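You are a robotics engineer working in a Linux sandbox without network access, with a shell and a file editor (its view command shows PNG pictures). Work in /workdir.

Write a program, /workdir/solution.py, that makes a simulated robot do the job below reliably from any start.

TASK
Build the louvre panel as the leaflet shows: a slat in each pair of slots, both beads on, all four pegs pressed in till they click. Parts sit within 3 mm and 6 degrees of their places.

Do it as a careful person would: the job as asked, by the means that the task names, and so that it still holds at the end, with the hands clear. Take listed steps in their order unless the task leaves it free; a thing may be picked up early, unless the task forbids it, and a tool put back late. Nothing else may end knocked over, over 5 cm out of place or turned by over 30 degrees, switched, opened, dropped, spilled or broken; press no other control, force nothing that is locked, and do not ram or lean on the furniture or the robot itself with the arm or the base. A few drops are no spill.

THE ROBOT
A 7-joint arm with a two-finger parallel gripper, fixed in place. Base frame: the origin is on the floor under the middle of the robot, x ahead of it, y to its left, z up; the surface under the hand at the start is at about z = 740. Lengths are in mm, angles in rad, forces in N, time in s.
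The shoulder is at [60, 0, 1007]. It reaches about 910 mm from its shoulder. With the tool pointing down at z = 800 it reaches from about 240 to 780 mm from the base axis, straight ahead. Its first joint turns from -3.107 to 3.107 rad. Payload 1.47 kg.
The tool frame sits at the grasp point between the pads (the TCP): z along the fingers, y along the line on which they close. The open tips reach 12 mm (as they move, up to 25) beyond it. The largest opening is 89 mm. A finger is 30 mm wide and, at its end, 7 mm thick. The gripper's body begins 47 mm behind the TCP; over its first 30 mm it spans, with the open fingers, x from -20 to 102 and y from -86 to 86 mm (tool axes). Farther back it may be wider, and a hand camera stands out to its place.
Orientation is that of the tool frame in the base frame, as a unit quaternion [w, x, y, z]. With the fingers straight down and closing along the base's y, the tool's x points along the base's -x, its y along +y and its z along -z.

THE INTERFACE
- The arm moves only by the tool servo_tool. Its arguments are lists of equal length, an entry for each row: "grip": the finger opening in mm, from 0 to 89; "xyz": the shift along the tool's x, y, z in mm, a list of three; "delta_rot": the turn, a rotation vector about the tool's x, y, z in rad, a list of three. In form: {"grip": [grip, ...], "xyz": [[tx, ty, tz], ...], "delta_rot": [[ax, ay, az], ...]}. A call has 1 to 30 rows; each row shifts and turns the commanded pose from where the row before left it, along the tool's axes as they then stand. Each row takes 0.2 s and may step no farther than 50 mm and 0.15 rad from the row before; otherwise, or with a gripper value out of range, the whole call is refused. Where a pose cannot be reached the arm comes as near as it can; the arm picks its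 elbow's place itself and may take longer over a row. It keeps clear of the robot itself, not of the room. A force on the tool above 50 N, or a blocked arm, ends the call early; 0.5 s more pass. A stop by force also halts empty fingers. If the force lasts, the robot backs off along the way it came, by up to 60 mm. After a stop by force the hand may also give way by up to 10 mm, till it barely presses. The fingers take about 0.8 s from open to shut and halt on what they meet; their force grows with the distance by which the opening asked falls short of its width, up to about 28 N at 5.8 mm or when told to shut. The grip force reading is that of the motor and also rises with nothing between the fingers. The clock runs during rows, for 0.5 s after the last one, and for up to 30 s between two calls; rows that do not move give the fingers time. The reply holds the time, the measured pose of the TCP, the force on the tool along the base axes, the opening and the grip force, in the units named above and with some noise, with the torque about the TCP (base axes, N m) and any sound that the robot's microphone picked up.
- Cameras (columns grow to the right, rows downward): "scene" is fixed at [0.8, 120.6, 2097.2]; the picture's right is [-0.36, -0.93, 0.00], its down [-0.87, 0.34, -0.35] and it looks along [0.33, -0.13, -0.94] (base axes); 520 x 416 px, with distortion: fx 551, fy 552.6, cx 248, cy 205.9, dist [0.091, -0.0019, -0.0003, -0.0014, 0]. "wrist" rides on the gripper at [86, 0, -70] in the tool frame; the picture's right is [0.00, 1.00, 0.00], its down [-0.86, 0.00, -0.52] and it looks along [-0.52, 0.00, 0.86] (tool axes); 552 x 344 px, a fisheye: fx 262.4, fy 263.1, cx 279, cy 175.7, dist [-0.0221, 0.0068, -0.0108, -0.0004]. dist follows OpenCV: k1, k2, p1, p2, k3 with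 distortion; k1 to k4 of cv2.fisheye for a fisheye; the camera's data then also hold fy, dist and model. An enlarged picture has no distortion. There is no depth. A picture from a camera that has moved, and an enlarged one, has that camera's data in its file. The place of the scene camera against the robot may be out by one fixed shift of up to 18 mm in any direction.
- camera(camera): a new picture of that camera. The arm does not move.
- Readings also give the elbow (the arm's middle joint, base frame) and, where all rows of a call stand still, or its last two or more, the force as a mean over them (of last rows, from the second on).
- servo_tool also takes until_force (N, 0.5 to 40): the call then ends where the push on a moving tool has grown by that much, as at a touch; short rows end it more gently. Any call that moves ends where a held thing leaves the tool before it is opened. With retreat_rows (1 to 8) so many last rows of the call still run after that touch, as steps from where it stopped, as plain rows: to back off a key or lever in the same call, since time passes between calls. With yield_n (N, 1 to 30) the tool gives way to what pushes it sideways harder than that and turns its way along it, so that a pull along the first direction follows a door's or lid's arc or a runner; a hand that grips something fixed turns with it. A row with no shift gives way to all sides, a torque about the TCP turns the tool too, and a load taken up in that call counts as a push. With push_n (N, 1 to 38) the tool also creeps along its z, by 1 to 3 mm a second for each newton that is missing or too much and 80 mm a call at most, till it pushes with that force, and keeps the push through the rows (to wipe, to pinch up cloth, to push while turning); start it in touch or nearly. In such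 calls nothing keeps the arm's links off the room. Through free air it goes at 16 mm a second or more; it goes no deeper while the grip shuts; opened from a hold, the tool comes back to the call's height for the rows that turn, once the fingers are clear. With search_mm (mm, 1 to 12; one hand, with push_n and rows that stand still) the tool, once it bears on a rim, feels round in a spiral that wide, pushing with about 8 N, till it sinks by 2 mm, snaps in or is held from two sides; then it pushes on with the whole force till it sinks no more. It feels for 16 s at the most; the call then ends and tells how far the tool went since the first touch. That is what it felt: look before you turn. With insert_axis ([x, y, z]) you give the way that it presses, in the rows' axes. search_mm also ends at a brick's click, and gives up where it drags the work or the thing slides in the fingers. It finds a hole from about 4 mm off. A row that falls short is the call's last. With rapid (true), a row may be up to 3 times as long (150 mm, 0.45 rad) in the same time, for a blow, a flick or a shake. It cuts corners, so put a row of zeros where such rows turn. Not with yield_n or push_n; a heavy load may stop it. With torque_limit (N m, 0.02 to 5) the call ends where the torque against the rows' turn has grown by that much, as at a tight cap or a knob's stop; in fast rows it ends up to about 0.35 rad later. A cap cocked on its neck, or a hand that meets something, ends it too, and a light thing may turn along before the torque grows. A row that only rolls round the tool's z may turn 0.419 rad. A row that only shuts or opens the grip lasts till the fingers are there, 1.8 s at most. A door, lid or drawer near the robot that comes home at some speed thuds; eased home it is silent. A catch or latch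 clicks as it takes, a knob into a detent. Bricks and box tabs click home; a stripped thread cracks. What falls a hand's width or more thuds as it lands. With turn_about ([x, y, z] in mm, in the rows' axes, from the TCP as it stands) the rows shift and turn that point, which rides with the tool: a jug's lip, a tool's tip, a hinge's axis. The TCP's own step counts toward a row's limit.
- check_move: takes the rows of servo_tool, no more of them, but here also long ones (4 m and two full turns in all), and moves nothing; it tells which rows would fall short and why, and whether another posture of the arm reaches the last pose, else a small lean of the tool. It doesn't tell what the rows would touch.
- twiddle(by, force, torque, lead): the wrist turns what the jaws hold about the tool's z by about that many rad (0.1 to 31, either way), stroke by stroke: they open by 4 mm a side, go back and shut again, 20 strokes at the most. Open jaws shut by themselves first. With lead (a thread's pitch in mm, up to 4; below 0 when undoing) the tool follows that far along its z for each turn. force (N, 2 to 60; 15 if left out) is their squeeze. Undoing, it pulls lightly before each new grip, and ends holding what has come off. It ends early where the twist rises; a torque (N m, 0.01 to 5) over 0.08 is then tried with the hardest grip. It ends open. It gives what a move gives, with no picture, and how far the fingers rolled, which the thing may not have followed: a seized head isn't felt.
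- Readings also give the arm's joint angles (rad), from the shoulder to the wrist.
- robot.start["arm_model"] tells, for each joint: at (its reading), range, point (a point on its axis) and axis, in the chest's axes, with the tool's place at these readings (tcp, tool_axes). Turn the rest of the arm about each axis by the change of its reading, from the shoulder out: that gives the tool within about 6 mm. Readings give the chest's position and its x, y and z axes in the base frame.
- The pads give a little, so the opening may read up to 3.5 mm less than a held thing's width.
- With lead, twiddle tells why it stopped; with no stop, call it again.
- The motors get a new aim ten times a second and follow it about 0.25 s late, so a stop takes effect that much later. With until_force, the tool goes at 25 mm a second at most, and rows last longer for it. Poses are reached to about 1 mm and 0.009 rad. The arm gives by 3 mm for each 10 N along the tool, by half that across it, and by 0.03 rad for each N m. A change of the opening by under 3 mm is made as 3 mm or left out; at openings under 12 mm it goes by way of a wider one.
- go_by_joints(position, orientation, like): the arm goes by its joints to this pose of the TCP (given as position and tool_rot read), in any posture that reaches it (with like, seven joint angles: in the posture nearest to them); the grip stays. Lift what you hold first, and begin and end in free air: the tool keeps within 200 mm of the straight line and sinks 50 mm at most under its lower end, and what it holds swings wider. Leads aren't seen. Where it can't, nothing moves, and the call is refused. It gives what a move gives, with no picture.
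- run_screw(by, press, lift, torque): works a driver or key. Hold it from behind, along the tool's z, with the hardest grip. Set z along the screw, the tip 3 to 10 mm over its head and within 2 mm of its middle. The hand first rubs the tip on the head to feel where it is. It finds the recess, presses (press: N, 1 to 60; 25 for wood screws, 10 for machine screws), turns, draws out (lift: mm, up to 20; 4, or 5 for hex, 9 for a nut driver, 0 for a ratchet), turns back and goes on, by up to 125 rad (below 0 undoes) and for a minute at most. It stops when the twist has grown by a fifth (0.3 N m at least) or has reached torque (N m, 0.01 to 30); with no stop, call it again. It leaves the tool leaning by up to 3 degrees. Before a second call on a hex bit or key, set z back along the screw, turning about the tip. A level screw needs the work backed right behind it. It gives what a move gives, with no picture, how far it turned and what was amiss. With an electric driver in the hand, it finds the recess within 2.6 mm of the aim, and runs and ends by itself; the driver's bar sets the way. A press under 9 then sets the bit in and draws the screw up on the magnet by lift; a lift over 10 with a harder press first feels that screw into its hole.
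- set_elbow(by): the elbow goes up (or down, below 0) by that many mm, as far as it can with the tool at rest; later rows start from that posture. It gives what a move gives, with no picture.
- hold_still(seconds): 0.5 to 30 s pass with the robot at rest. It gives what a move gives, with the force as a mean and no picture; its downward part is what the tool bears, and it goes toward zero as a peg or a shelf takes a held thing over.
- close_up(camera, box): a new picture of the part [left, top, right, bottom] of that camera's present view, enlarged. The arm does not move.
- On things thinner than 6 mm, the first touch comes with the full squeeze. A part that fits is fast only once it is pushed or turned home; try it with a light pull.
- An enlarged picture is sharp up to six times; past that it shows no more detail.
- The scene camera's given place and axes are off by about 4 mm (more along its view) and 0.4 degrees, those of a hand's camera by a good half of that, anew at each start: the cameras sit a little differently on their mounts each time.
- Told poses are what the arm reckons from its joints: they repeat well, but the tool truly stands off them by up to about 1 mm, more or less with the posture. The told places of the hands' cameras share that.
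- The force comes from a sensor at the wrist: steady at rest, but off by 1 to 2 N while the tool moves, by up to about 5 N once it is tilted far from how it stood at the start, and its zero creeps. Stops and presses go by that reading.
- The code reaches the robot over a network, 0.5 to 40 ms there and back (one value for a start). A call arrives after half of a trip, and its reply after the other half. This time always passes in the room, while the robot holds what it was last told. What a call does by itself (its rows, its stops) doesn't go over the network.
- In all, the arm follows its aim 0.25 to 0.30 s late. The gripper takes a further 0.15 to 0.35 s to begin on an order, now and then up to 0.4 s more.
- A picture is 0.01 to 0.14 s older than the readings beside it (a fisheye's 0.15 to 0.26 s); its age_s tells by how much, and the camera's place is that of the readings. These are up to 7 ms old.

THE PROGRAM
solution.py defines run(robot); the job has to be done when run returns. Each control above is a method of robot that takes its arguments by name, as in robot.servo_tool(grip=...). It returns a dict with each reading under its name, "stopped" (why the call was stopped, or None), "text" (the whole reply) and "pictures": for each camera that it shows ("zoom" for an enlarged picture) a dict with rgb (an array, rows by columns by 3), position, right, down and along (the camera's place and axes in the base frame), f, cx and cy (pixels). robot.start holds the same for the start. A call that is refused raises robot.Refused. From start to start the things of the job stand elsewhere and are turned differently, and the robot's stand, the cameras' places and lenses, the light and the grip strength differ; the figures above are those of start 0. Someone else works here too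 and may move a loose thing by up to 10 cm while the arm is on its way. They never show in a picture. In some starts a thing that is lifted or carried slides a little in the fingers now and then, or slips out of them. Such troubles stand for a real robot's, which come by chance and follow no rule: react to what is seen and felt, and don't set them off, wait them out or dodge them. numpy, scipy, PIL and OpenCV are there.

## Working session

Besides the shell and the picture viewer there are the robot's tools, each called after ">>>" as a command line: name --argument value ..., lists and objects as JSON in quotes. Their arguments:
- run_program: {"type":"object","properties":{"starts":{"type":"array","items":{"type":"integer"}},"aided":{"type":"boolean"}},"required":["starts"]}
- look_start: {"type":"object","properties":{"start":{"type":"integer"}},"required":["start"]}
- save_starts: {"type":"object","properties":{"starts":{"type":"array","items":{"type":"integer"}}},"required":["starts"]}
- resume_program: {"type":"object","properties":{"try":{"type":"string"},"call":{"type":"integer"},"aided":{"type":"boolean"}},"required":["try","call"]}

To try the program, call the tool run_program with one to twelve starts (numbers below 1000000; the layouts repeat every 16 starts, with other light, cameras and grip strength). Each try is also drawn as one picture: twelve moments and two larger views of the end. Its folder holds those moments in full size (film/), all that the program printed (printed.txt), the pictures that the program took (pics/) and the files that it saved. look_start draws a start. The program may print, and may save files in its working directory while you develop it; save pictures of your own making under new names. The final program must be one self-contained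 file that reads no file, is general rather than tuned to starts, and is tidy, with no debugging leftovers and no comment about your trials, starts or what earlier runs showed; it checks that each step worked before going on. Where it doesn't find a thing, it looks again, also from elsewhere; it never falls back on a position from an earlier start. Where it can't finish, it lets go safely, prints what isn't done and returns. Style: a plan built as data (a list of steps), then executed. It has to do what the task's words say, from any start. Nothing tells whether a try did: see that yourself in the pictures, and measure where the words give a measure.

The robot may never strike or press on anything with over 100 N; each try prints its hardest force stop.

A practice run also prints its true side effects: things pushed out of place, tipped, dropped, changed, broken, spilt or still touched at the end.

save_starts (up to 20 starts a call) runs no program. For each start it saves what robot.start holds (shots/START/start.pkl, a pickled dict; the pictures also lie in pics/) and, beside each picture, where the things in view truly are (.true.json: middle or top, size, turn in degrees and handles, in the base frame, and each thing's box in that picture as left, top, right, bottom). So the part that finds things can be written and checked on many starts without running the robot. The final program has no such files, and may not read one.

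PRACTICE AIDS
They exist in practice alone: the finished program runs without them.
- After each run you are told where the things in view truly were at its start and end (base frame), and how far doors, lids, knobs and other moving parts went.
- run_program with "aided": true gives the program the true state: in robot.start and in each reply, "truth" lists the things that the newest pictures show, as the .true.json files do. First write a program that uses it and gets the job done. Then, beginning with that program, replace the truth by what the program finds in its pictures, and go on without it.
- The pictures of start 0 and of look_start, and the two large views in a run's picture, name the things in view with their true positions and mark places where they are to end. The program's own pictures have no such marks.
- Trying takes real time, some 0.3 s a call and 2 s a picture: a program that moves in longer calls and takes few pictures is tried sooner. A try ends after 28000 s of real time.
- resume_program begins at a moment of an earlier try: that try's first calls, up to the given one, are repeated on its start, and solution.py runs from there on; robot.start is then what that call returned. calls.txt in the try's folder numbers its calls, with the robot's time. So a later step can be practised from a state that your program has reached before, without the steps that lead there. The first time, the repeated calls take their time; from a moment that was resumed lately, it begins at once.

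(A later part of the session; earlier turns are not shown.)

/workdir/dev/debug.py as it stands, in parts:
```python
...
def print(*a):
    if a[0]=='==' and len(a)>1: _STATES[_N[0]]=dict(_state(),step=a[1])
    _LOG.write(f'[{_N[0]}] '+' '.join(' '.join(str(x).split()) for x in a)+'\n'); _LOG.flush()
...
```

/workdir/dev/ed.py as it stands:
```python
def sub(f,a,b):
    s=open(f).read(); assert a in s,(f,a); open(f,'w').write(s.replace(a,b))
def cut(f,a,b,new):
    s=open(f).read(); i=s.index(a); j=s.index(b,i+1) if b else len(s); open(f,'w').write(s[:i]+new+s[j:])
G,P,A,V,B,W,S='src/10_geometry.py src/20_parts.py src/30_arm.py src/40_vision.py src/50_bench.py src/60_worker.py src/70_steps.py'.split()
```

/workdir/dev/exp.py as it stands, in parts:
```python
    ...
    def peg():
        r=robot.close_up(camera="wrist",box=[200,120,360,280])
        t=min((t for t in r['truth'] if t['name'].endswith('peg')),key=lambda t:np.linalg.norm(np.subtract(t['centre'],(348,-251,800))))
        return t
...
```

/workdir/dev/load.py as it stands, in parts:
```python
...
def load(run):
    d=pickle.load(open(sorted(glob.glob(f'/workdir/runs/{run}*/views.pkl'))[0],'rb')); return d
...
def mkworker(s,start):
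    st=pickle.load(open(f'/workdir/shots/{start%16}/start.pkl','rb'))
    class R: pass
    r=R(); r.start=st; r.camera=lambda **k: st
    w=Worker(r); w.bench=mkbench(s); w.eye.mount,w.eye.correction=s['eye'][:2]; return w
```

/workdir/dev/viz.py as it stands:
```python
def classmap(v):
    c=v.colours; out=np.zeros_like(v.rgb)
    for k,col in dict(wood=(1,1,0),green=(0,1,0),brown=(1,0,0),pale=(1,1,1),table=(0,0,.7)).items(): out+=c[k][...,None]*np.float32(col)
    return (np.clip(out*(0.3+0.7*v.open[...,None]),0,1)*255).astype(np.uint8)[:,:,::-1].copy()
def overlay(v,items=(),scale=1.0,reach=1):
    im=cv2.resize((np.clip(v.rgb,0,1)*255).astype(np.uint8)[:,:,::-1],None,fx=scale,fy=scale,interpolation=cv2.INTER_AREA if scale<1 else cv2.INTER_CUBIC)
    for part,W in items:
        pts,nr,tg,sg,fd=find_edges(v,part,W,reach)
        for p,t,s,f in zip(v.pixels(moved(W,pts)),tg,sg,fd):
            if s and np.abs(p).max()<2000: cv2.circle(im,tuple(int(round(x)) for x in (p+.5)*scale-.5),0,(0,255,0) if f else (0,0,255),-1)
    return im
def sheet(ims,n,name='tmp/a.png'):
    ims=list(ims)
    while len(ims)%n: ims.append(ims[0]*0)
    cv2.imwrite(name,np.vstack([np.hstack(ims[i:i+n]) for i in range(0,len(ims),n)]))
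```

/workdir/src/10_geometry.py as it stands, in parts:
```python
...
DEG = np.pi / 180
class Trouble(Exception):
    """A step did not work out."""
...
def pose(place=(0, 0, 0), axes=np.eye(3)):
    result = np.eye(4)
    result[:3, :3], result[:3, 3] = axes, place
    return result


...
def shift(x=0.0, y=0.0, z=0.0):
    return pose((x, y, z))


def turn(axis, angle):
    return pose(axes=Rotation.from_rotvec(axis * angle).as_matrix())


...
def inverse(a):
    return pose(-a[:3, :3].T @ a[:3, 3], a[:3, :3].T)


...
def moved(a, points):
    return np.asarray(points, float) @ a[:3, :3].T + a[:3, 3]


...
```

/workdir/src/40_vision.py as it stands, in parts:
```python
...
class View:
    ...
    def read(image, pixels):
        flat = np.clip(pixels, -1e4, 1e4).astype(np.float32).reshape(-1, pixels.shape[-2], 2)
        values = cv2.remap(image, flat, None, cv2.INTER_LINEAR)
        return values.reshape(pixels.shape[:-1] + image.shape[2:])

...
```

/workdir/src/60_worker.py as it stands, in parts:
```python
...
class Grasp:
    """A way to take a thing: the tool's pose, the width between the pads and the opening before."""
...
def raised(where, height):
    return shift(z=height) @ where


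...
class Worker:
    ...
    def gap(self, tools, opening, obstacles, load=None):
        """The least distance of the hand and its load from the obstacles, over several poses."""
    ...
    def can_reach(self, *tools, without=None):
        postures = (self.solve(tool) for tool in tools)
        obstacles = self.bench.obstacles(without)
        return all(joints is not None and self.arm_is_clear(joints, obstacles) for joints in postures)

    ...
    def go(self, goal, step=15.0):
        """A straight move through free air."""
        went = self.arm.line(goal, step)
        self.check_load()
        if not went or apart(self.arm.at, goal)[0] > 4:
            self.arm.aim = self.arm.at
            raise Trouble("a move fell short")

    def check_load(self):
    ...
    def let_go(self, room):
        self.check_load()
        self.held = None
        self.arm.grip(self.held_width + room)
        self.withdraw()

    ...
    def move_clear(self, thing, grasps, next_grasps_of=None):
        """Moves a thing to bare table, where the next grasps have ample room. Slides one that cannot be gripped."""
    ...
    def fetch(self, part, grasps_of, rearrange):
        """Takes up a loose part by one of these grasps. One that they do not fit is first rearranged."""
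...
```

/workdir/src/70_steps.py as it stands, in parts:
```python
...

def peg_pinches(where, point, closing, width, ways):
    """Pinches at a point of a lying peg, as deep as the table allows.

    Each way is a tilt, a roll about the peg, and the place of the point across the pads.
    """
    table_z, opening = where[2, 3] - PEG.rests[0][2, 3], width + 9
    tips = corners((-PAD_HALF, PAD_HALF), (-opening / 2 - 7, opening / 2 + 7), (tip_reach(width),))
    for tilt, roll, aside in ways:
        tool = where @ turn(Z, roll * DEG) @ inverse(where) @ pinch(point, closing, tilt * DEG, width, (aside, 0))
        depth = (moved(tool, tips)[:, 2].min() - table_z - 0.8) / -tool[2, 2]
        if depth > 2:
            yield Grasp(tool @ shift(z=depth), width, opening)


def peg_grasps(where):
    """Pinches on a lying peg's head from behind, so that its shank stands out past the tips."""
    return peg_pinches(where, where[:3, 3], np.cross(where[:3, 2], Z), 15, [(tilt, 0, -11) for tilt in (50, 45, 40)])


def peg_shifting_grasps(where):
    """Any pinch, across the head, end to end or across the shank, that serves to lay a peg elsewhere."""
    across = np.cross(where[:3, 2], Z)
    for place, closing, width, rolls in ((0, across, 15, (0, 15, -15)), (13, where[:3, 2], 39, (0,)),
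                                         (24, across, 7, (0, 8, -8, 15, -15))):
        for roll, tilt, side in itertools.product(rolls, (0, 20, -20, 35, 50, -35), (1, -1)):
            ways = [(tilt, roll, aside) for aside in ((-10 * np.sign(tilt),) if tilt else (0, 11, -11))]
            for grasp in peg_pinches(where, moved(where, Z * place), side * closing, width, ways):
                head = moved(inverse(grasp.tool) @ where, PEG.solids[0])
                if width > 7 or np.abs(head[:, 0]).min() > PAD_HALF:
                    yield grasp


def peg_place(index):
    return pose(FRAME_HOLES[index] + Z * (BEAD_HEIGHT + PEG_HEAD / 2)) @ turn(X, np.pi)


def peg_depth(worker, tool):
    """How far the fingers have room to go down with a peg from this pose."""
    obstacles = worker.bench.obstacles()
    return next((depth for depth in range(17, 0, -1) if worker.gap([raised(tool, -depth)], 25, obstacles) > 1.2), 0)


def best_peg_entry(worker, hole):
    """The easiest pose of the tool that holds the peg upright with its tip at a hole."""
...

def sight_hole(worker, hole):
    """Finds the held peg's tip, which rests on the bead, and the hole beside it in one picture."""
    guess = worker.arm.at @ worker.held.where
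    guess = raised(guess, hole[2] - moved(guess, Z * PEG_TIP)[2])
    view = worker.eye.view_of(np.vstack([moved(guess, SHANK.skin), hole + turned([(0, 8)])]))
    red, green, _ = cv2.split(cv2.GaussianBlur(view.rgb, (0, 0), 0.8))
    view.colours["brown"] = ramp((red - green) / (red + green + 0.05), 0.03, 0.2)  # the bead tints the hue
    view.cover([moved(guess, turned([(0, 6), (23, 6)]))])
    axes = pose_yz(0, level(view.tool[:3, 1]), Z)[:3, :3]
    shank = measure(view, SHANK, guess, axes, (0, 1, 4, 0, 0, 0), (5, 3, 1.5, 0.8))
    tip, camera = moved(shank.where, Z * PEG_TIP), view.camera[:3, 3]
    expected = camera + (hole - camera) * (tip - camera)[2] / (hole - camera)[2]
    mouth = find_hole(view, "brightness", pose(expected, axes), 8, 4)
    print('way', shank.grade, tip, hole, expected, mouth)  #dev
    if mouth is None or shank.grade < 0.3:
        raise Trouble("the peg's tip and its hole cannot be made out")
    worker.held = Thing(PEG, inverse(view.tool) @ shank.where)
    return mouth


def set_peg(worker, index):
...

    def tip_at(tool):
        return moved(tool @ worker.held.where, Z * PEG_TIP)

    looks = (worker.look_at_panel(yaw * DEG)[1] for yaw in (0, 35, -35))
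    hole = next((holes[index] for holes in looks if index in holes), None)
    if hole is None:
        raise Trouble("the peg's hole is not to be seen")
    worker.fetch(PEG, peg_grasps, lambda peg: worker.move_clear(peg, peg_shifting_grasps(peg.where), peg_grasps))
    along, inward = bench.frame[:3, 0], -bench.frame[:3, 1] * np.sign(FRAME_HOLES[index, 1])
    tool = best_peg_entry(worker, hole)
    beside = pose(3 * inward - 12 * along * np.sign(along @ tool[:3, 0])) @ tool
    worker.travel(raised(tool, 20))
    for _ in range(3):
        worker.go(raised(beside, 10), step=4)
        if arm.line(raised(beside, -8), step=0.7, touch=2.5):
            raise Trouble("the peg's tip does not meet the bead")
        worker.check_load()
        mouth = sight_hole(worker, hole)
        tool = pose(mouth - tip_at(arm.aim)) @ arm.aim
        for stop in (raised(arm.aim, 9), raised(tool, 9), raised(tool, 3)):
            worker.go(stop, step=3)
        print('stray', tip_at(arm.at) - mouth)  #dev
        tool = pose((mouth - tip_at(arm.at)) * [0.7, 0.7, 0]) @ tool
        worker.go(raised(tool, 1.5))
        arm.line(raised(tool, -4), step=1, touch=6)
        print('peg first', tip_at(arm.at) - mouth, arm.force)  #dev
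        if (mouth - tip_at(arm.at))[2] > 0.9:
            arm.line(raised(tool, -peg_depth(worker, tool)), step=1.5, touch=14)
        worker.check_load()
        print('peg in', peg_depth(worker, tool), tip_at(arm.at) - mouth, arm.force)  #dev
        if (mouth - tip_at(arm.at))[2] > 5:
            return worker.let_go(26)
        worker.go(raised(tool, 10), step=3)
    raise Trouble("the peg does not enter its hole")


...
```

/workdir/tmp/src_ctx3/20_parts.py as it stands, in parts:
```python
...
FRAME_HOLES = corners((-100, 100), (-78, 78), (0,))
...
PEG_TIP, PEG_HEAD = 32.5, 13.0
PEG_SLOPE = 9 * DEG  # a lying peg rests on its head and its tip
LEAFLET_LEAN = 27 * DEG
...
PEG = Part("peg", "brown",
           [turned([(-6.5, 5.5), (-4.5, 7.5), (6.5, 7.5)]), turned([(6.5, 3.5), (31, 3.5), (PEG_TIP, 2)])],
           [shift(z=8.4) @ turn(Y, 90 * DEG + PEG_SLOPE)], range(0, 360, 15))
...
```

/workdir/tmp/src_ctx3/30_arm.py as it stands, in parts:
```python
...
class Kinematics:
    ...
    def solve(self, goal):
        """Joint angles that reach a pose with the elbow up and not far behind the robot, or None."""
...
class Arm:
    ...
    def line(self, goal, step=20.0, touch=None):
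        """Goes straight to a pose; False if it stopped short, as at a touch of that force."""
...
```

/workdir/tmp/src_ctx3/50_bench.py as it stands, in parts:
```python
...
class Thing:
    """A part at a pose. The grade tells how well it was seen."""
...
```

```bash
cd /workdir && cat > tmp/e.py <<'EOF'
exec(open('dev/ed.py').read())
sub(P,'''PEG_SLOPE =''','''PEG_CAUGHT = 12.2    # till it is this deep in its hole, a peg springs back
PEG_SLOPE =''')
sub(S,'''def peg_pinches(where, point, closing, width, ways):''','''def peg_pinches(where, point, closing, width, ways, deepest=np.inf):''')
sub(S,"yield Grasp(tool @ shift(z=depth), width, opening)","yield Grasp(tool @ shift(z=min(depth, deepest)), width, opening)")
cut(S,'def peg_grasps(','def peg_shifting_grasps','''def peg_grasps(where, tilts):
    """Pinches on a lying peg's head from behind, so that its shank stands out past the tips."""
    return peg_pinches(where, where[:3, 3], np.cross(where[:3, 2], Z), 15, [(tilt, 0, -11) for tilt in tilts], 4.5)


''')
cut(S,'def peg_depth(','def sight_hole','''def peg_entry(worker, hole, hold):
    """The easiest pose of the tool that holds a peg upright at a hole and has room to push it in, or None."""
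    options, obstacles = [], worker.bench.obstacles()
    for yaw in range(0, 360, 15):
        tool = pose(hole + Z * PEG_TIP) @ turn(X, np.pi) @ turn(Z, yaw * DEG) @ inverse(hold)
        lowest, *above = (raised(tool, height) for height in (-PEG_CAUGHT, 20, 45))
        if (worker.gap([lowest], 15, obstacles) > 2 and worker.gap([lowest], 25, obstacles) > 1
                and worker.gap(above, 25, obstacles) > 12 and worker.can_reach(raised(lowest, -5), *above)):
            joints = worker.solve(lowest)
            if joints is not None:
                options.append((abs(joints[6]) + abs(joints[4]) + 3 * abs(joints[3] - 2), tool))
    return min(options, key=lambda option: option[0])[1] if options else None


''')
sub(S,'''    worker.fetch(PEG, peg_grasps, lambda peg: worker.move_clear(peg, peg_shifting_grasps(peg.where), peg_grasps))
''','''    tilts = [tilt for tilt in (50, 55, 45, 40) for grasp in peg_grasps(PEG.rests[0], [tilt])
             if peg_entry(worker, hole, inverse(grasp.tool) @ PEG.rests[0]) is not None]
    grasps_of = functools.partial(peg_grasps, tilts=tilts)
    worker.fetch(PEG, grasps_of, lambda peg: worker.move_clear(peg, peg_shifting_grasps(peg.where), grasps_of))
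''')
sub(S,'''    tool = best_peg_entry(worker, hole)
''','''    tool = peg_entry(worker, hole, worker.held.where)
    if tool is None:
        raise Trouble("the peg's hole is out of reach")
''')
cut(S,'''        if (mouth - tip_at(arm.at))[2] > 0.9:''','''        worker.go(raised(tool, 10), step=3)
    raise''','''        for depth in (15, 16.5, 18):
            if 0.9 < (mouth - tip_at(arm.at))[2] < PEG_CAUGHT and arm.force[2] - idle < 12:
                arm.line(raised(tool, -depth), step=1.5, touch=14)
        worker.check_load()
        print('peg in', round(tool[2, 3] - arm.aim[2, 3]), tip_at(arm.at) - mouth, arm.force)  #dev
        if (mouth - tip_at(arm.at))[2] >= PEG_CAUGHT:
            arm.line(raised(arm.aim, arm.at[2, 3] - arm.aim[2, 3]))
            return worker.let_go(26)
''')
sub(S,'''        arm.line(raised(tool, -4), step=1, touch=6)
''','''        idle = arm.force[2]
        arm.line(raised(tool, -4), step=1, touch=6)
''')
EOF
python3 tmp/e.py; cat > tmp/t6.py <<'EOF'
exec(open('/workdir/dev/load.py').read())
seen=set()
for r in sorted(glob.glob('runs/029*')+glob.glob('runs/036*')+glob.glob('runs/025*')):
    n=int(r.split('start')[1])
    if n%16 in seen: continue
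    d=pickle.load(open(r+'/views.pkl','rb')); st=[s for s in d['states'].values() if s['step']=='fit peg 1']
    if not st: continue
    seen.add(n%16); w=mkworker(st[0],n); out=[]; t0=time.time()
    for i in range(4):
        hole=moved(w.bench.frame,FRAME_HOLES[i]+Z*14); o=[]
        for tilt in (55,50,45,40):
            for g in peg_grasps(PEG.rests[0],[tilt]):
                t=peg_entry(w,hole,inverse(g.tool)@PEG.rests[0]); o.append('-' if t is None else '%.0f'%(w.solve(t)[6]*10))
        out.append(','.join(o)); w.bench.built['peg',i]=Thing(PEG,peg_place(i))
    print(n%16,out,'%.1fs'%((time.time()-t0)/4))
EOF
python3 tmp/t6.py; grep -h "press" runs/029*/log.txt runs/036*/log.txt | sed 's/\] [0-9]*$//' | awk '{print int($NF)}' | sort -n | uniq -c | tr -s ' \n' ' '
```

```text
11 ['-1,7,-11,-8', '18,-15,-,-', '-0,-8,11,9', '18,16,-,-'] 0.6s
14 ['-1,-1,-11,-8', '-16,14,-,-', '-0,-0,11,7', '14,13,-,-'] 0.5s
15 ['1,0,-,-', '1,8,1,1', '0,0,10,9', '-10,-10,-5,-4'] 0.6s
0 ['-1,-1,-11,-8', '-10,10,4,2', '1,1,11,9', '-10,-10,-4,-4'] 0.6s
2 ['-0,-0,-10,-9', '-12,-11,2,-', '-1,-0,-,-', '-9,9,-,-'] 0.5s
8 ['-0,-0,-11,-8', '-11,10,3,3', '-0,-0,11,9', '10,-11,-4,-'] 0.6s
9 ['-0,-0,-11,-8', '-9,-9,3,-', '-1,-1,11,9', '-10,-9,-0,-4'] 0.6s
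1 ['-0,-0,-10,-8', '11,10,4,-', '-0,-0,11,6', '-10,9,0,0'] 0.6s
3 ['-0,-0,-10,-9', '9,9,4,3', '-0,-0,11,9', '-10,9,0,-4'] 0.6s
4 ['-10,9,-12,-10', '-22,-20,-,-', '9,-8,-9,9', '-22,17,-,-'] 0.5s
6 ['-0,-0,-,-', '-1,8,-1,-1', '-1,-1,11,9', '-8,9,-0,-0'] 0.6s
7 ['-0,-0,-,-', '10,9,-0,-0', '-0,-0,10,9', '-12,-11,-5,-'] 0.6s
10 ['-0,7,-11,-9', '-16,-15,-,-', '-0,-0,-9,6', '14,-13,-,-'] 0.6s
12 ['-0,-0,-11,-9', '-10,-9,0,4', '-1,-1,-,-', '-1,7,-1,-1'] 0.6s
5 ['-0,-0,-,-', '-0,-8,-0,-0', '-0,-0,10,9', '11,-10,-5,-5'] 0.6s
 1 8 29 9 26 10 7 11 2 12 1 13 1 16 1 41 
```

```bash
cd /workdir && wc -l src/*.py && cat src/10_geometry.py src/20_parts.py src/30_arm.py
```

```text
  108 src/10_geometry.py
  103 src/20_parts.py
  110 src/30_arm.py
  320 src/40_vision.py
  204 src/50_bench.py
  478 src/60_worker.py
  442 src/70_steps.py
 1765 total
"""Builds the louvre panel: seven slats, two beads, four pegs.

Everything is found with the wrist camera, which is calibrated on the frame's
four holes. Poses are 4 x 4 matrices in the base frame, lengths are in mm.
"""
import collections
import contextlib
import functools
import itertools

import cv2
import numpy as np
from scipy.ndimage import gaussian_filter1d
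from scipy.optimize import least_squares
from scipy.spatial import cKDTree
from scipy.spatial.transform import Rotation

X, Y, Z = np.eye(3)
DEG = np.pi / 180


class Trouble(Exception):
    """A step did not work out."""


# ---------------------------------------------------------------- geometry

def unit(v):
    return v / np.linalg.norm(v, axis=-1, keepdims=True)


def level(v):
    """The horizontal direction of a vector."""
    return unit(np.array([v[0], v[1], 0.0]))


def heading(v):
    return np.arctan2(v[1], v[0])


def pose(place=(0, 0, 0), axes=np.eye(3)):
    result = np.eye(4)
    result[:3, :3], result[:3, 3] = axes, place
    return result


def pose_yz(place, y, z):
    return pose(place, np.column_stack([np.cross(y, z), y, z]))


def shift(x=0.0, y=0.0, z=0.0):
    return pose((x, y, z))


def turn(axis, angle):
    return pose(axes=Rotation.from_rotvec(axis * angle).as_matrix())


def nudge(step):
    """The pose of a shift (first three numbers) and a turn (last three)."""
    return pose(step[:3], Rotation.from_rotvec(step[3:]).as_matrix())


def inverse(a):
    return pose(-a[:3, :3].T @ a[:3, 3], a[:3, :3].T)


def step_between(a, b):
    """The step for which a @ nudge(step) is b."""
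    change = inverse(a) @ b
    return np.r_[change[:3, 3], Rotation.from_matrix(change[:3, :3]).as_rotvec()]


def apart(a, b):
    """The distance and the angle between two poses."""
    step = step_between(a, b)
    return np.linalg.norm(step[:3]), np.linalg.norm(step[3:])


def moved(a, points):
    return np.asarray(points, float) @ a[:3, :3].T + a[:3, 3]


def corners(xs, ys, zs):
    return np.array(list(itertools.product(xs, ys, zs)), float)


def box_skin(xs, ys, zs, pitch):
    """Points all over the surface of a box."""
    ticks = [np.linspace(a, b, int(np.ceil(abs(b - a) / pitch)) + 1) for a, b in (xs, ys, zs)]
    points = np.stack(np.meshgrid(*ticks), -1).reshape(-1, 3)
    return points[((points == points.min(0)) | (points == points.max(0))).any(1)]


class Box:
    """A solid box, given by its ranges in the axes of a pose."""

    def __init__(self, where, xs, ys, zs):
        ranges = np.array([xs, ys, zs], float)
        self.into = inverse(where @ pose(ranges.mean(1)))
        self.half = np.ptp(ranges, axis=1) / 2
        self.top = moved(where, corners(*ranges))[:, 2].max()

    def distance(self, points):
        beyond = np.abs(moved(self.into, points)) - self.half
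        return np.linalg.norm(np.maximum(beyond, 0), axis=-1) + np.minimum(beyond.max(-1), 0)


# ------------------------------------------------------------------- parts

TABLE_Z = 740.0      # first guess; measured together with the frame
TABLE_TINT = np.array([0.88, 1.0, 1.2])
WIDE_OPEN = 89.0
PAD_HALF = 15.5      # half the width of a finger
HOVER = 50.0         # height over a grasp for the last look

# The frame's axes: origin amid its holes on the rebate's floor, x along the
# beads toward the side that the slots lean to, z up.
REBATE_HEIGHT, RIM = 35.0, 4.0
FRAME_HOLES = corners((-100, 100), (-78, 78), (0,))
SLOT_LEAN = 35 * DEG
SLOT_MOUTHS = 10.3 + 36.0 * np.arange(-3, 4)
SLAT_SEAT = 19.4     # from a slot's mouth down to the middle of its slat
COMB_OFFSET = 48.0   # from the rack's middle line to either comb
BEAD_HEIGHT = 14.0
BEAD_HOLES = corners((-100, 100), (4.5,), (7,))
BEAD_PLACE = shift(y=73.5, z=7)
BLOCK_HOLES = corners((-66, -22, 22, 66), (0,), (15,))
PEG_TIP, PEG_HEAD = 32.5, 13.0
PEG_CAUGHT = 12.2    # till it is this deep in its hole, a peg springs back
PEG_SLOPE = 9 * DEG  # a lying peg rests on its head and its tip
LEAFLET_LEAN = 27 * DEG


def bevelled(size, bevel):
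    half = np.array(size) / 2
    return np.vstack([corners(*[(-h, h) for h in half - bevel * (1 - axis)]) for axis in np.eye(3)])


def turned(profile):
    angles = np.arange(0, 360, 10) * DEG
    return np.array([(r * np.cos(a), r * np.sin(a), z) for z, r in profile for a in angles])


class Part:
    """A kind of thing: its colour, its convex solids and the ways it rests over the table."""

    def __init__(self, name, colour, solids, rests, yaws):
        self.name, self.colour, self.solids, self.rests = name, colour, solids, rests
        self.yaws = np.array(yaws) * DEG
        self.vertices = np.vstack(solids)
        self.ranges = [np.column_stack([solid.min(0), solid.max(0)]) for solid in solids]
        self.skin = np.vstack([box_skin(*ranges, 8) for ranges in self.ranges])
        self.radius = np.linalg.norm(self.vertices, axis=1).max()

    def boxes(self, where):
        return [Box(where, *ranges) for ranges in self.ranges]


SLAT = Part("slat", "pale", [bevelled((139, 7, 35), 1.5)],
            [shift(z=23.5), shift(z=3.5) @ turn(X, 90 * DEG)], range(0, 180, 4))
BEAD = Part("bead", "green", [bevelled((283, 26, 14), 0.5)], [shift(z=7)], range(0, 180, 4))
PEG = Part("peg", "brown",
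           [turned([(-6.5, 5.5), (-4.5, 7.5), (6.5, 7.5)]), turned([(6.5, 3.5), (31, 3.5), (PEG_TIP, 2)])],
           [shift(z=8.4) @ turn(Y, 90 * DEG + PEG_SLOPE)], range(0, 360, 15))
SHANK = Part("peg", "brown", [turned([(6.5, 3.5), (31, 3.5)])], [], [])  # less the chamfer, which mirrors the bead
BLOCK = Part("block", "wood", [bevelled((184, 40, 30), 0.5)], [shift(z=15)], range(0, 180, 5))
COMB = Part("rack", "brown",  # the piece of the rack around one slat
            [corners(xs, (-17, 17), (-23.5, -4)) for xs in ((-59, -38), (38, 59))], [], [])
CLEATS = Part("cleats", "brown",  # they hold the frame, with some play
              [corners(xs, ys, (-35, -21)) * (side, side, 1)
               for xs, ys in (((170, 190), (-32, 32)), ((-52, 52), (97, 117))) for side in (1, -1)], [], [])
FRAME = Part("frame", "wood",
             [corners(xs, ys, (-REBATE_HEIGHT, RIM)) for xs, ys in (
                 ((-170, -142), (-97, 97)), ((142, 170), (-97, 97)),
                 ((-142, 142), (-97, -60)), ((-142, 142), (60, 97)))],
             [shift(z=REBATE_HEIGHT)], range(0, 180, 4))


def frame_boxes(frame):
    low = -REBATE_HEIGHT
    half = [((142, 170), (-97, 97), (low, RIM)), ((-142, 142), (87, 97), (low, RIM)), ((-142, 142), (60, 87), (low, 0))]
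    return [Box(frame @ turn(Z, yaw), *ranges) for yaw in (0, np.pi) for ranges in half]


def tip_reach(opening):
    """How far the finger tips stand out beyond the TCP."""
    return np.interp(opening, (0, 20, 45, 65, 89), (24.6, 25.0, 23.4, 19.8, 12.0))


def hand_boxes(opening):
    """The ranges of the hand's pieces in the tool's axes: those of the fingers, those of the body."""
    tip, gap = tip_reach(opening), opening / 2
    finger = [((-PAD_HALF, PAD_HALF), (gap, gap + 7), (tip - 40, tip)),
              ((-8, 8), (gap + 7, gap + 14), (tip - 40, tip - 9)),
              ((-15, 15), (gap + 2, gap + 19), (tip - 50, tip - 40)),
              ((-15, 15), (gap + 5, gap + 33), (tip - 57, tip - 50)),
              ((-12, 12), (gap + 5, min(gap + 52, 86)), (tip - 72, tip - 57))]
    fingers = finger + [(xs, (-ys[1], -ys[0]), zs) for xs, ys, zs in finger]
    body = [((-28, 28), (-53, 53), (-80, -47)), ((-37, 37), (-53, 53), (-150, -80)),
            ((70, 108), (-13, 13), (-96, -60)), ((37, 80), (-6, 6), (-125, -85)),
            ((-56, -33), (-15, 15), (-122, -80)), ((-40, 40), (-40, 40), (-290, -150))]
    return fingers, body


@functools.lru_cache(maxsize=None)
def hand_skin(opening):
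    fingers, body = hand_boxes(opening)
    return np.vstack([box_skin(*ranges, 6) for ranges in fingers] + [box_skin(*ranges, 18) for ranges in body])


# --------------------------------------------------------------------- arm

class Kinematics:
    """The arm's joints, from the model that the robot tells."""

    def __init__(self, start):
        model = start["arm_model"]
        chest = pose(start["chest position"], np.transpose(start["chest axes"]))
        self.zero = np.array(model["at"])
        self.low, self.high = np.transpose(model["range"]) + [[0.12], [-0.12]]
        self.low[3] = 0.65  # short of the stretched elbow
        self.points = moved(chest, model["point"])
        self.axes = unit(np.array(model["axis"]) @ chest[:3, :3].T)
        axes = Rotation.from_matrix(np.transpose(model["tool_axes"])).as_matrix()
        self.tool = chest @ pose(model["tcp"], axes)
        self.shoulder = self.points[0]

    def forward(self, joints):
        """The tool's pose, and a point and an axis for each joint."""
        turns = Rotation.from_rotvec(self.axes * (joints - self.zero)[:, None]).as_matrix()
        chain, points, axes = np.eye(4), [], []
        for point, axis, rotation in zip(self.points, self.axes, turns):
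            points.append(moved(chain, point))
            axes.append(chain[:3, :3] @ axis)
            chain = chain @ pose(point - rotation @ point, rotation)
        return chain @ self.tool, np.array(points), np.array(axes)

    def solve(self, goal):
        """Joint angles that reach a pose with the elbow up and not far behind the robot, or None."""
        wrist = moved(goal, [0, 0, -247]) - self.shoulder
        if np.linalg.norm(wrist) > 720:
            return None
        joints = np.array([heading(wrist), 0, 0, 1.9, 0, 1.24, 0])
        rest = inverse(self.forward(joints)[0]) @ goal
        joints[6] = np.arctan2(rest[1, 0] - rest[0, 1], rest[0, 0] + rest[1, 1])
        ease = np.array([1, 1, 0.1, 1, 0.6, 1, 1])
        for _ in range(50):
            tool, points, axes = self.forward(joints)
            error = (step_between(tool, goal).reshape(2, 3) @ tool[:3, :3].T / [[300], [1]]).ravel()
            if np.linalg.norm(error) < 1e-3:
                return joints if joints[1] > -0.68 else None
            slope = np.vstack([np.cross(axes, tool[:3, 3] - points).T / 300, axes.T])
            step = ease * (slope.T @ np.linalg.solve(slope * ease @ slope.T + 1e-3 * np.eye(6), error))
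            joints = np.clip(joints + step * min(1, 0.3 / np.abs(step).max()), self.low, self.high)
        return None


class Arm:
    """Moves the tool and keeps track of the pose that was last commanded."""

    def __init__(self, robot):
        self.robot = robot
        self.kinematics = Kinematics(robot.start)
        self.opening, self.clicks = WIDE_OPEN, 0
        self.note(robot.start)
        self.aim = self.at

    def note(self, reply):
        w, x, y, z = reply["tool_rot"]
        self.at = pose(reply["position"], Rotation.from_quat([x, y, z, w]).as_matrix())
        self.joints = np.array(reply["joint angles"])
        self.force = np.array(reply["wrist_force"])
        self.width = reply["width"]
        self.clicks += any(sound in str(reply.get("heard")) for sound in ("snap", "click"))
        return not reply["stopped"]

    def line(self, goal, step=20.0, touch=None):
        """Goes straight to a pose; False if it stopped short, as at a touch of that force."""
        distance, angle = apart(self.aim, goal)
        count = max(1, int(np.ceil(max(distance / step, angle / 0.1))))
        whole = step_between(self.aim, goal)
        way = [self.aim @ nudge(whole * i / count) for i in range(count + 1)]
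        rows = [step_between(a, b) for a, b in zip(way, way[1:])]
        options = {"until_force": touch} if touch else {}
        for first in range(0, count, 30):
            batch = rows[first:first + 30]
            went = self.note(self.robot.servo_tool(
                grip=[self.opening] * len(batch), xyz=[row[:3].tolist() for row in batch],
                delta_rot=[row[3:].tolist() for row in batch], **options))
            if not went:
                weighted = whole * np.repeat([1, 100 ** 2], 3)
                share = step_between(way[0], self.at) @ weighted / max(whole @ weighted, 1e-9)
                self.aim = way[0] @ nudge(whole * share)
                if apart(self.aim, self.at)[0] > 3:
                    self.aim = self.at
                return False
        self.aim = goal
        return True

    def swing(self, goal, joints):
        """Goes to a pose by the joints, in halves if that is refused. This also sets the commanded pose anew."""
        x, y, z, w = Rotation.from_matrix(goal[:3, :3]).as_quat().tolist()
        try:
            went = self.note(self.robot.go_by_joints(
                position=goal[:3, 3].tolist(), orientation=[w, x, y, z], like=joints.tolist()))
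        except self.robot.Refused:
            half_way = (self.joints + joints) / 2
            return (np.abs(joints - self.joints).max() > 0.5
                    and self.swing(self.kinematics.forward(half_way)[0], half_way) and self.swing(goal, joints))
        self.aim = goal if went else self.at
        return went

    def grip(self, opening):
        self.opening = float(opening)
        self.line(self.aim)

    def rest(self):
        self.note(self.robot.hold_still(seconds=0.5))
```

```bash
cd /workdir && cat src/40_vision.py
```

```text
# ------------------------------------------------------------------ vision

def ramp(values, zero, one):
    return np.clip((values - zero) / (one - zero), 0, 1)


def balanced(rgb, balance):
    """A picture less its colour cast. Burnt-out highlights have lost the cast and are not to turn blue."""
    burnt = ramp(rgb.max(2, keepdims=True), 0.93, 0.99)
    never_bluer = np.clip(balance, (1, 0, 0), (np.inf, np.inf, 1))
    return (rgb * (balance + burnt * (never_bluer - balance))).astype(np.float32)


class View:
    """One enlarged picture of the wrist camera, with its pose and its colour maps."""

    def __init__(self, picture, eye, opening):
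        self.told = told_pose(picture)
        self.camera = self.told @ eye.correction
        self.tool = self.told @ inverse(eye.mount)
        self.f, self.centre = picture["f"], np.array([picture["cx"], picture["cy"]])
        self.rgb = balanced(picture["rgb"] / 255, eye.balance)
        self.colours = self.sort_colours()
        self.open = self.beside_hand(opening)

    def sort_colours(self):
        soft = cv2.GaussianBlur(self.rgb, (0, 0), 0.8)
        hue, saturation, value = cv2.split(cv2.cvtColor(soft, cv2.COLOR_RGB2HSV))
        hue = (hue + 60) % 360 - 60
        warmth = (soft[..., 0] + 0.01) / (soft[..., 2] + 0.01)
        pale = ramp(warmth, 0.9, 1.0) * ramp(saturation, 0.36, 0.26) * ramp(value, 0.18, 0.28)
        return {
            "brightness": self.rgb.max(2),
            "greenness": self.rgb[..., 1] - self.rgb[..., 0],
            "wood": ramp(abs(hue - 37), 14, 10) * ramp(saturation, 0.28, 0.38) * ramp(value, 0.1, 0.16),
            "green": ramp(abs(hue - 155), 40, 28) * ramp(saturation, 0.14, 0.26) * ramp(value, 0.05, 0.1),
            "brown": ramp(abs(hue + 2), 30, 25) * ramp(saturation, 0.18, 0.36) * ramp(value, 0.03, 0.06),
            "pale": cv2.morphologyEx(pale, cv2.MORPH_OPEN, np.ones((3, 3))),
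            "table": ramp(abs(hue - 220), 35, 22) * ramp(saturation, 0.05, 0.12)}

    def beside_hand(self, opening):
        """A map of the pixels that the hand does not cover."""
        fingers, body = hand_boxes(opening)
        mask = np.ones(self.rgb.shape[:2], np.float32)
        for ranges in fingers + body[:1]:
            grown = np.array(ranges) + [-0.4, 0.4]
            cv2.fillConvexPoly(mask, self.hull(moved(self.tool, corners(*grown))).astype(np.int32), 0)
        return mask

    def cover(self, solids):
        """Counts what lies behind these solids as out of sight."""
        for solid in solids:
            if moved(inverse(self.camera), solid)[:, 2].min() > 5:
                cv2.fillConvexPoly(self.open, np.clip(self.hull(solid), -2e4, 2e4).astype(np.int32), 0)

    def pixels(self, points, camera=None):
        local = moved(inverse(self.camera if camera is None else camera), points)
        return self.centre + self.f * local[..., :2] / np.maximum(local[..., 2:], 5)

    def hull(self, points):
        return cv2.convexHull(self.pixels(points).astype(np.float32))

    def grain(self, points):
        """The size of a pixel at these points."""
        return np.maximum(moved(inverse(self.camera), points)[..., 2], 5) / self.f

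    @staticmethod
    def read(image, pixels):
        flat = np.clip(pixels, -1e4, 1e4).astype(np.float32).reshape(-1, pixels.shape[-2], 2)
        values = cv2.remap(image, flat, None, cv2.INTER_LINEAR)
        return values.reshape(pixels.shape[:-1] + image.shape[2:])

    def colour_at(self, colour, points):
        """How much of a colour shows at these points; a half where they are out of sight."""
        return 0.5 + self.read((self.colours[colour] - 0.5) * self.open, self.pixels(points))

    def sees(self, points):
        return self.read(self.open, self.pixels(points)) > 0.99


def told_pose(picture):
    axes = np.column_stack([picture["right"], picture["down"], picture["along"]])
    return pose(picture["position"], Rotation.from_matrix(axes).as_matrix())


def footprint(part, rest, grain):
    """A filter that answers with one where a thing's colour fills its outline and ends there."""
    half = int((part.radius + 14) / grain)
    inside = np.zeros((2 * half + 1, 2 * half + 1), np.uint8)
    for solid in part.solids:
        outline = cv2.convexHull((moved(rest, solid)[:, :2] / grain + half).astype(np.float32))
        cv2.fillConvexPoly(inside, np.round(outline * 16).astype(np.int32), 1, shift=4)
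    away = cv2.distanceTransform(1 - inside, cv2.DIST_L2, 3) * grain
    around = (away > 3) & (away < 12)
    return (inside / inside.sum() - around / around.sum()).astype(np.float32)


def unexplained(view, colour, known):
    """A view's map of a colour, but only on the table and beside the known solids."""
    blue = cv2.erode((view.colours["table"] * view.open > 0.8).astype(np.uint8), np.ones((15, 15)))
    mask = np.zeros(blue.shape, np.float32)
    if blue.any():
        top = cv2.convexHull(cv2.findNonZero(blue))
        cv2.fillConvexPoly(mask, top, 1)
        cv2.polylines(mask, [top], True, 1, 11)
    for solid in known:
        cv2.fillConvexPoly(mask, np.clip(view.hull(solid), -2e4, 2e4).astype(np.int32), 0)
    return view.colours[colour] * mask


def spot(view, part, middle, reach, known=(), grain=2.0):
    """Rough poses where a view may show a part around a point of the table, with scores, the best first."""
    ticks = np.arange(-reach, reach, grain)
    grid = np.stack(np.meshgrid(ticks, ticks, 0.0), -1)[:, :, 0] + middle
    colour = (unexplained(view, part.colour, known) - 0.5) * view.open
    found = []
    for rest in part.rests:
        heights = moved(rest, part.vertices)[:, 2]
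        shown = view.read(colour, view.pixels(grid + Z * (0.7 * heights.max() + 0.3 * heights.min())))
        if shown.max() < 0.3:
            continue
        best, best_yaw = np.zeros(shown.shape, np.float32), np.zeros(shown.shape)
        for yaw in part.yaws:
            score = cv2.filter2D(shown, -1, footprint(part, turn(Z, yaw) @ rest, grain),
                                 borderType=cv2.BORDER_CONSTANT)
            best_yaw[score > best] = yaw
            best = np.maximum(best, score)
        for _ in range(10):
            peak = np.unravel_index(best.argmax(), best.shape)
            if best[peak] < 0.35:
                break
            where = pose(grid[peak]) @ turn(Z, best_yaw[peak]) @ rest
            found.append((float(best[peak]), where))
            outline = cv2.convexHull(((moved(where, part.vertices) - grid[0, 0])[:, :2] / grain).astype(np.int32))
            cv2.fillConvexPoly(best, outline, 0)
            cv2.polylines(best, [outline], True, 0, int(20 / grain))
    return sorted(found, key=lambda entry: -entry[0])


def outline_of(view, part, where):
    """Points of a part on its outline in a view, and the outward normals there."""
    hulls = [view.hull(moved(where, solid)) for solid in part.solids]
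    points, normals = [], []
    for index, solid in enumerate(part.solids):
        pixels = view.pixels(moved(where, solid))
        order = cv2.convexHull(pixels.astype(np.float32), returnPoints=False)[:, 0]
        ring = solid[np.r_[order, order[0]]]
        sides = np.diff(pixels[np.r_[order, order[0]]], axis=0)
        lengths = np.linalg.norm(sides, axis=1) * view.grain(moved(where, ring[:-1]))
        along = np.r_[0, np.cumsum(np.minimum(lengths, 12 + lengths / 6))]
        marks = np.arange(0.3, along[-1], 0.6)
        here = np.column_stack([np.interp(marks, along, ring[:, k]) for k in range(3)])
        outward = unit(sides[np.searchsorted(along, marks) - 1] @ [[0, -1], [1, 0]])
        others = hulls[:index] + hulls[index + 1:]
        bare = [all(cv2.pointPolygonTest(hull, pixel.tolist(), True) < -3 for hull in others)
                for pixel in view.pixels(moved(where, here))]
        points.append(here[bare])
        normals.append(outward[bare])
    return np.vstack(points), np.vstack(normals)


def find_edges(view, part, where, reach):
    """Looks across a part's outline for the places where its colour ends.

    Gives the outline's points, normals and edge pixels, and which of them are in sight and were found.
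    """
    points, normals = outline_of(view, part, where)
    pixels, grain = view.pixels(moved(where, points)), view.grain(moved(where, points))
    span = np.clip(reach / grain, 2.5, 60)[:, None]
    offsets = np.arange(-span.max() - 5, span.max() + 5, 0.25)
    across = pixels[:, None] + offsets[:, None] * normals[:, None]
    in_sight = gaussian_filter1d(view.read(view.open, across), 4, axis=1) > 0.98
    fall = -25 * gaussian_filter1d(view.read(view.colours[part.colour], across), 10, axis=1, order=1)
    contrast = np.linalg.norm(gaussian_filter1d(view.read(view.rgb, across), 4, axis=1, order=1), axis=2)
    nearness = np.clip(1.5 - np.abs(offsets) / span, 0, 1) * (np.abs(offsets) <= span)
    rough = (fall * nearness * in_sight).argmax(1)
    exact = (contrast * (np.abs(offsets - offsets[rough][:, None]) <= 2)).argmax(1)
    rows = np.arange(len(points))
    found = (fall[rows, rough] > 0.3) & in_sight[rows, exact] & (nearness[rows, rough] > 0)
    return points, normals, across[rows, exact], view.sees(moved(where, points)) | found, found


def fit(views, part, guess, axes, slack, reaches=(8, 4, 2, 1)):
    """Fits a part's outline to views. It may shift and turn along the given axes by about the slack.

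    Gives the pose, the share of the outline in sight that agrees with it, and the share in sight.
    """
    pivot = pose(guess[:3, 3], axes)
    slack, step = np.array(slack, float), np.zeros(6)

    def placed(step):
        return pivot @ nudge(step * slack) @ inverse(pivot) @ guess

    def misses(step, edges):
        where, parts = placed(step), []
        for view, (points, normals, targets, _, found) in zip(views, edges):
            here = moved(where, points[found])
            parts.append(((view.pixels(here) - targets[found]) * normals[found]).sum(1) * view.grain(here))
        return np.concatenate(parts)

    for reach in reaches:
        edges = [find_edges(view, part, placed(step), reach) for view in views]
        scale = reach / 4

        def cost(step):
            miss = misses(step, edges) / scale
            return np.r_[np.sign(miss) * np.sqrt(np.log1p(miss ** 2)), step]

        step = least_squares(cost, step, max_nfev=12).x
    grain = np.mean([view.grain(guess[:3, 3]) for view in views])
    agreeing = (np.abs(misses(step, edges)) < 0.45 + 0.7 * grain).sum()
    in_sight = np.concatenate([edge[3] for edge in edges])
    return placed(step), agreeing / max(in_sight.sum(), 20), in_sight.mean()


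def find_hole(view, lacking, where, along, across):
    """The middle of a peg hole, which lacks brightness or greenness, near a pose and in its plane; or None."""
    light = view.colours[lacking]
    ticks = [np.arange(-reach - 7, reach + 7.1, 0.25) for reach in (along, across)]
    grid = np.stack(np.meshgrid(*ticks, 0.0), -1)[:, :, 0]
    pixels = view.pixels(moved(where, grid))
    patch, in_sight = np.maximum(view.read(light, pixels), 0), view.read(view.open, pixels)
    xs, ys = np.mgrid[-26:27, -26:27] / 4
    disc, ring = np.hypot(xs, ys) < 3.8, np.abs(np.hypot(xs, ys) - 5.6) < 0.95

    def mean_over(image, mask):
        return cv2.filter2D(image, -1, (mask / mask.sum()).astype(np.float32))

    around = np.min([mean_over(patch, ring & (a * xs >= 0) & (b * ys >= 0)) for a in (-1, 1) for b in (-1, 1)], 0)
    darkness = (around - mean_over(patch, disc)) / (around + 0.02)
    darkness *= (mean_over(in_sight, ring) > 0.99) & (np.abs(grid[..., :2]) <= (along, across)).all(2)
    if darkness.max() < 0.22:
        return None
    middle = grid[np.unravel_index(darkness.argmax(), darkness.shape)]
    spokes, radii = turned([(0, 1)]), np.arange(2, 6.5, 0.05)
    terms = spokes + Z
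    for _ in range(2):
        rays = view.read(light, view.pixels(moved(where, middle + spokes[:, None] * radii[:, None])))
        rim = radii[gaussian_filter1d(rays, 5, axis=1, order=1).argmax(1)]
        circle = least_squares(lambda c: terms @ c - rim, [0, 0, 4], loss="cauchy", f_scale=0.15)
        middle = middle + circle.x * [1, 1, 0]
    if not 3.5 < circle.x[2] < 4.9 or np.median(np.abs(circle.fun)) > 0.25:
        return None
    return moved(where, middle)


def find_stray(views, part, middle, obstacles, reach=170):
    """The pose of a slat or bead that may lie any way and on other things near a point of the table, and a score.

    Random poses are bred toward one in free space whose face looks even and has an edge all round in every view.
    """
    flat = turn(X, 90 * DEG * (part is SLAT))
    length, width, thickness = moved(flat, part.vertices).max(0)
    sides = corners(np.linspace(-0.85, 0.85, 6), (-1, 1), (0,))
    rim = np.vstack([sides, corners((-1, 1), (-0.5, 0.5), (0,))])
    rim, outward = rim * (length, width, 0), np.trunc(rim)
    extent = reach + length
    grid = np.mgrid[-extent:extent:2, -extent:extent:2, -2:70:2].transpose(1, 2, 3, 0) + middle
    taken = np.zeros(grid.shape[:3], bool)
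    for box in obstacles:
        near = box.distance(np.minimum(grid[:, :, -1], (np.inf, np.inf, box.top))) < 40
        taken[near] |= box.distance(grid[near]) < 0
    colours = [view.colours[part.colour] * view.open for view in views]
    shades = [colour * cv2.GaussianBlur(view.colours["brightness"] + 0.2, (0, 0), 0.8)
              for view, colour in zip(views, colours)]

    def scores(tries, margin):
        axes = Rotation.from_euler("xyz", tries[:, 3:]).as_matrix()
        probes = np.vstack([rim + outward * margin * k for k in (1, -1, -3)])
        points = tries[:, None, :3] + probes @ axes.transpose(0, 2, 1)
        cells = np.clip(np.round((points[:, -len(rim):] - grid[0, 0, 0]) / 2), 0, np.array(taken.shape) - 1)
        total = -2.0 * len(views) * taken[tuple(cells.astype(int).T)].mean(0)
        for view, shade in zip(views, shades):
            facing = np.sign(((view.camera[:3, 3] - tries[:, :3]) * axes[:, :, 2]).sum(1, keepdims=True))
            pixels = view.pixels(points + (facing * (thickness - 1.5) * axes[:, :, 2])[:, None])
            outer, inner, deep = np.split(view.read(shade, pixels), 3, axis=1)
            edge = ramp(abs(inner - outer) - 0.7 * abs(inner - deep), 0.005, 0.08)
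            total += (ramp(np.minimum(inner, deep), 0.1, 0.2) * (0.25 + 0.75 * edge)).mean(1)
        return total / len(views)

    coarse = grid[::2, ::2, ::2]
    coloured = np.mean([view.read(colour, view.pixels(coarse)) for view, colour in zip(views, colours)], 0) > 0.6
    seeds = coarse[coloured & ~taken[::2, ::2, ::2] & (np.linalg.norm(coarse - middle, axis=-1) < reach)]
    if not len(seeds):
        return None, 0.0
    random = np.random.default_rng(len(seeds))
    tries = np.column_stack([random.choice(seeds, 100000), random.uniform(-1, 1, (100000, 3)) * (1.6, 0.35, np.pi)])
    tries = tries[np.concatenate([scores(batch, 4.5) for batch in np.split(tries, 10)]).argsort()[-600:]]
    for margin in np.geomspace(4.5, 1.5, 24):
        spread = margin * np.r_[0.6, 0.6, 0.8, 0.05, 1 / length, 0.8 / length]
        brood = tries[:, None] + spread * random.normal(size=(len(tries), 30, 6)) * np.linspace(0, 1.3, 30)[:, None]
        marks = scores(brood.reshape(-1, 6), margin).reshape(brood.shape[:2])
        best = marks.max(1).argsort()[len(tries) // 8:]
        tries = brood[best, marks[best].argmax(1)]
    where = pose(tries[-1, :3], Rotation.from_euler("xyz", tries[-1, 3:]).as_matrix()) @ flat
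    where, agreeing, _ = fit(views, part, where, where[:3, :3], (2, 2, 2, 0.1, 0.03, 0.03), (3, 2, 1))
    return where, (2 * marks.max() + agreeing) / 3


def find_leaflet(views, frame):
    """The pose of the middle of the leaflet's lower edge, y pointing behind it; or None."""
    lean = turn(X, -LEAFLET_LEAN)
    along, up = np.linspace(-200, 200, 11), (30, 80, 130, 180)
    inside = moved(lean, np.vstack([corners(along, (0,), (6, 16)), corners((-203, 203), (0,), up)]))
    outside = np.vstack([corners(along, (-6, -16), (0,)), moved(lean, corners((-222, 222), (0,), up))])
    best, best_score = frame @ shift(z=-REBATE_HEIGHT), 0
    for reach, pitch, yaws in ((560, 14, np.arange(0, 360, 5)), (14, 2, np.arange(-5, 6))):
        ticks, start = np.arange(-reach, reach + 1, pitch), best
        offsets = corners(ticks, ticks, (0,))[:, None]
        for yaw in yaws:
            where = start @ turn(Z, yaw * DEG)
            score = sum(view.colour_at("pale", moved(where, inside) + offsets).mean(1)
                        - view.colour_at("table", moved(where, inside) + offsets).mean(1)
                        + view.colour_at("table", moved(where, outside) + offsets).mean(1) * 2 - 1
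                        for view in views) / 2
            if score.max() > best_score:
                best, best_score = pose(offsets[score.argmax(), 0]) @ where, score.max()
    return best if best_score > 0.5 else None
```

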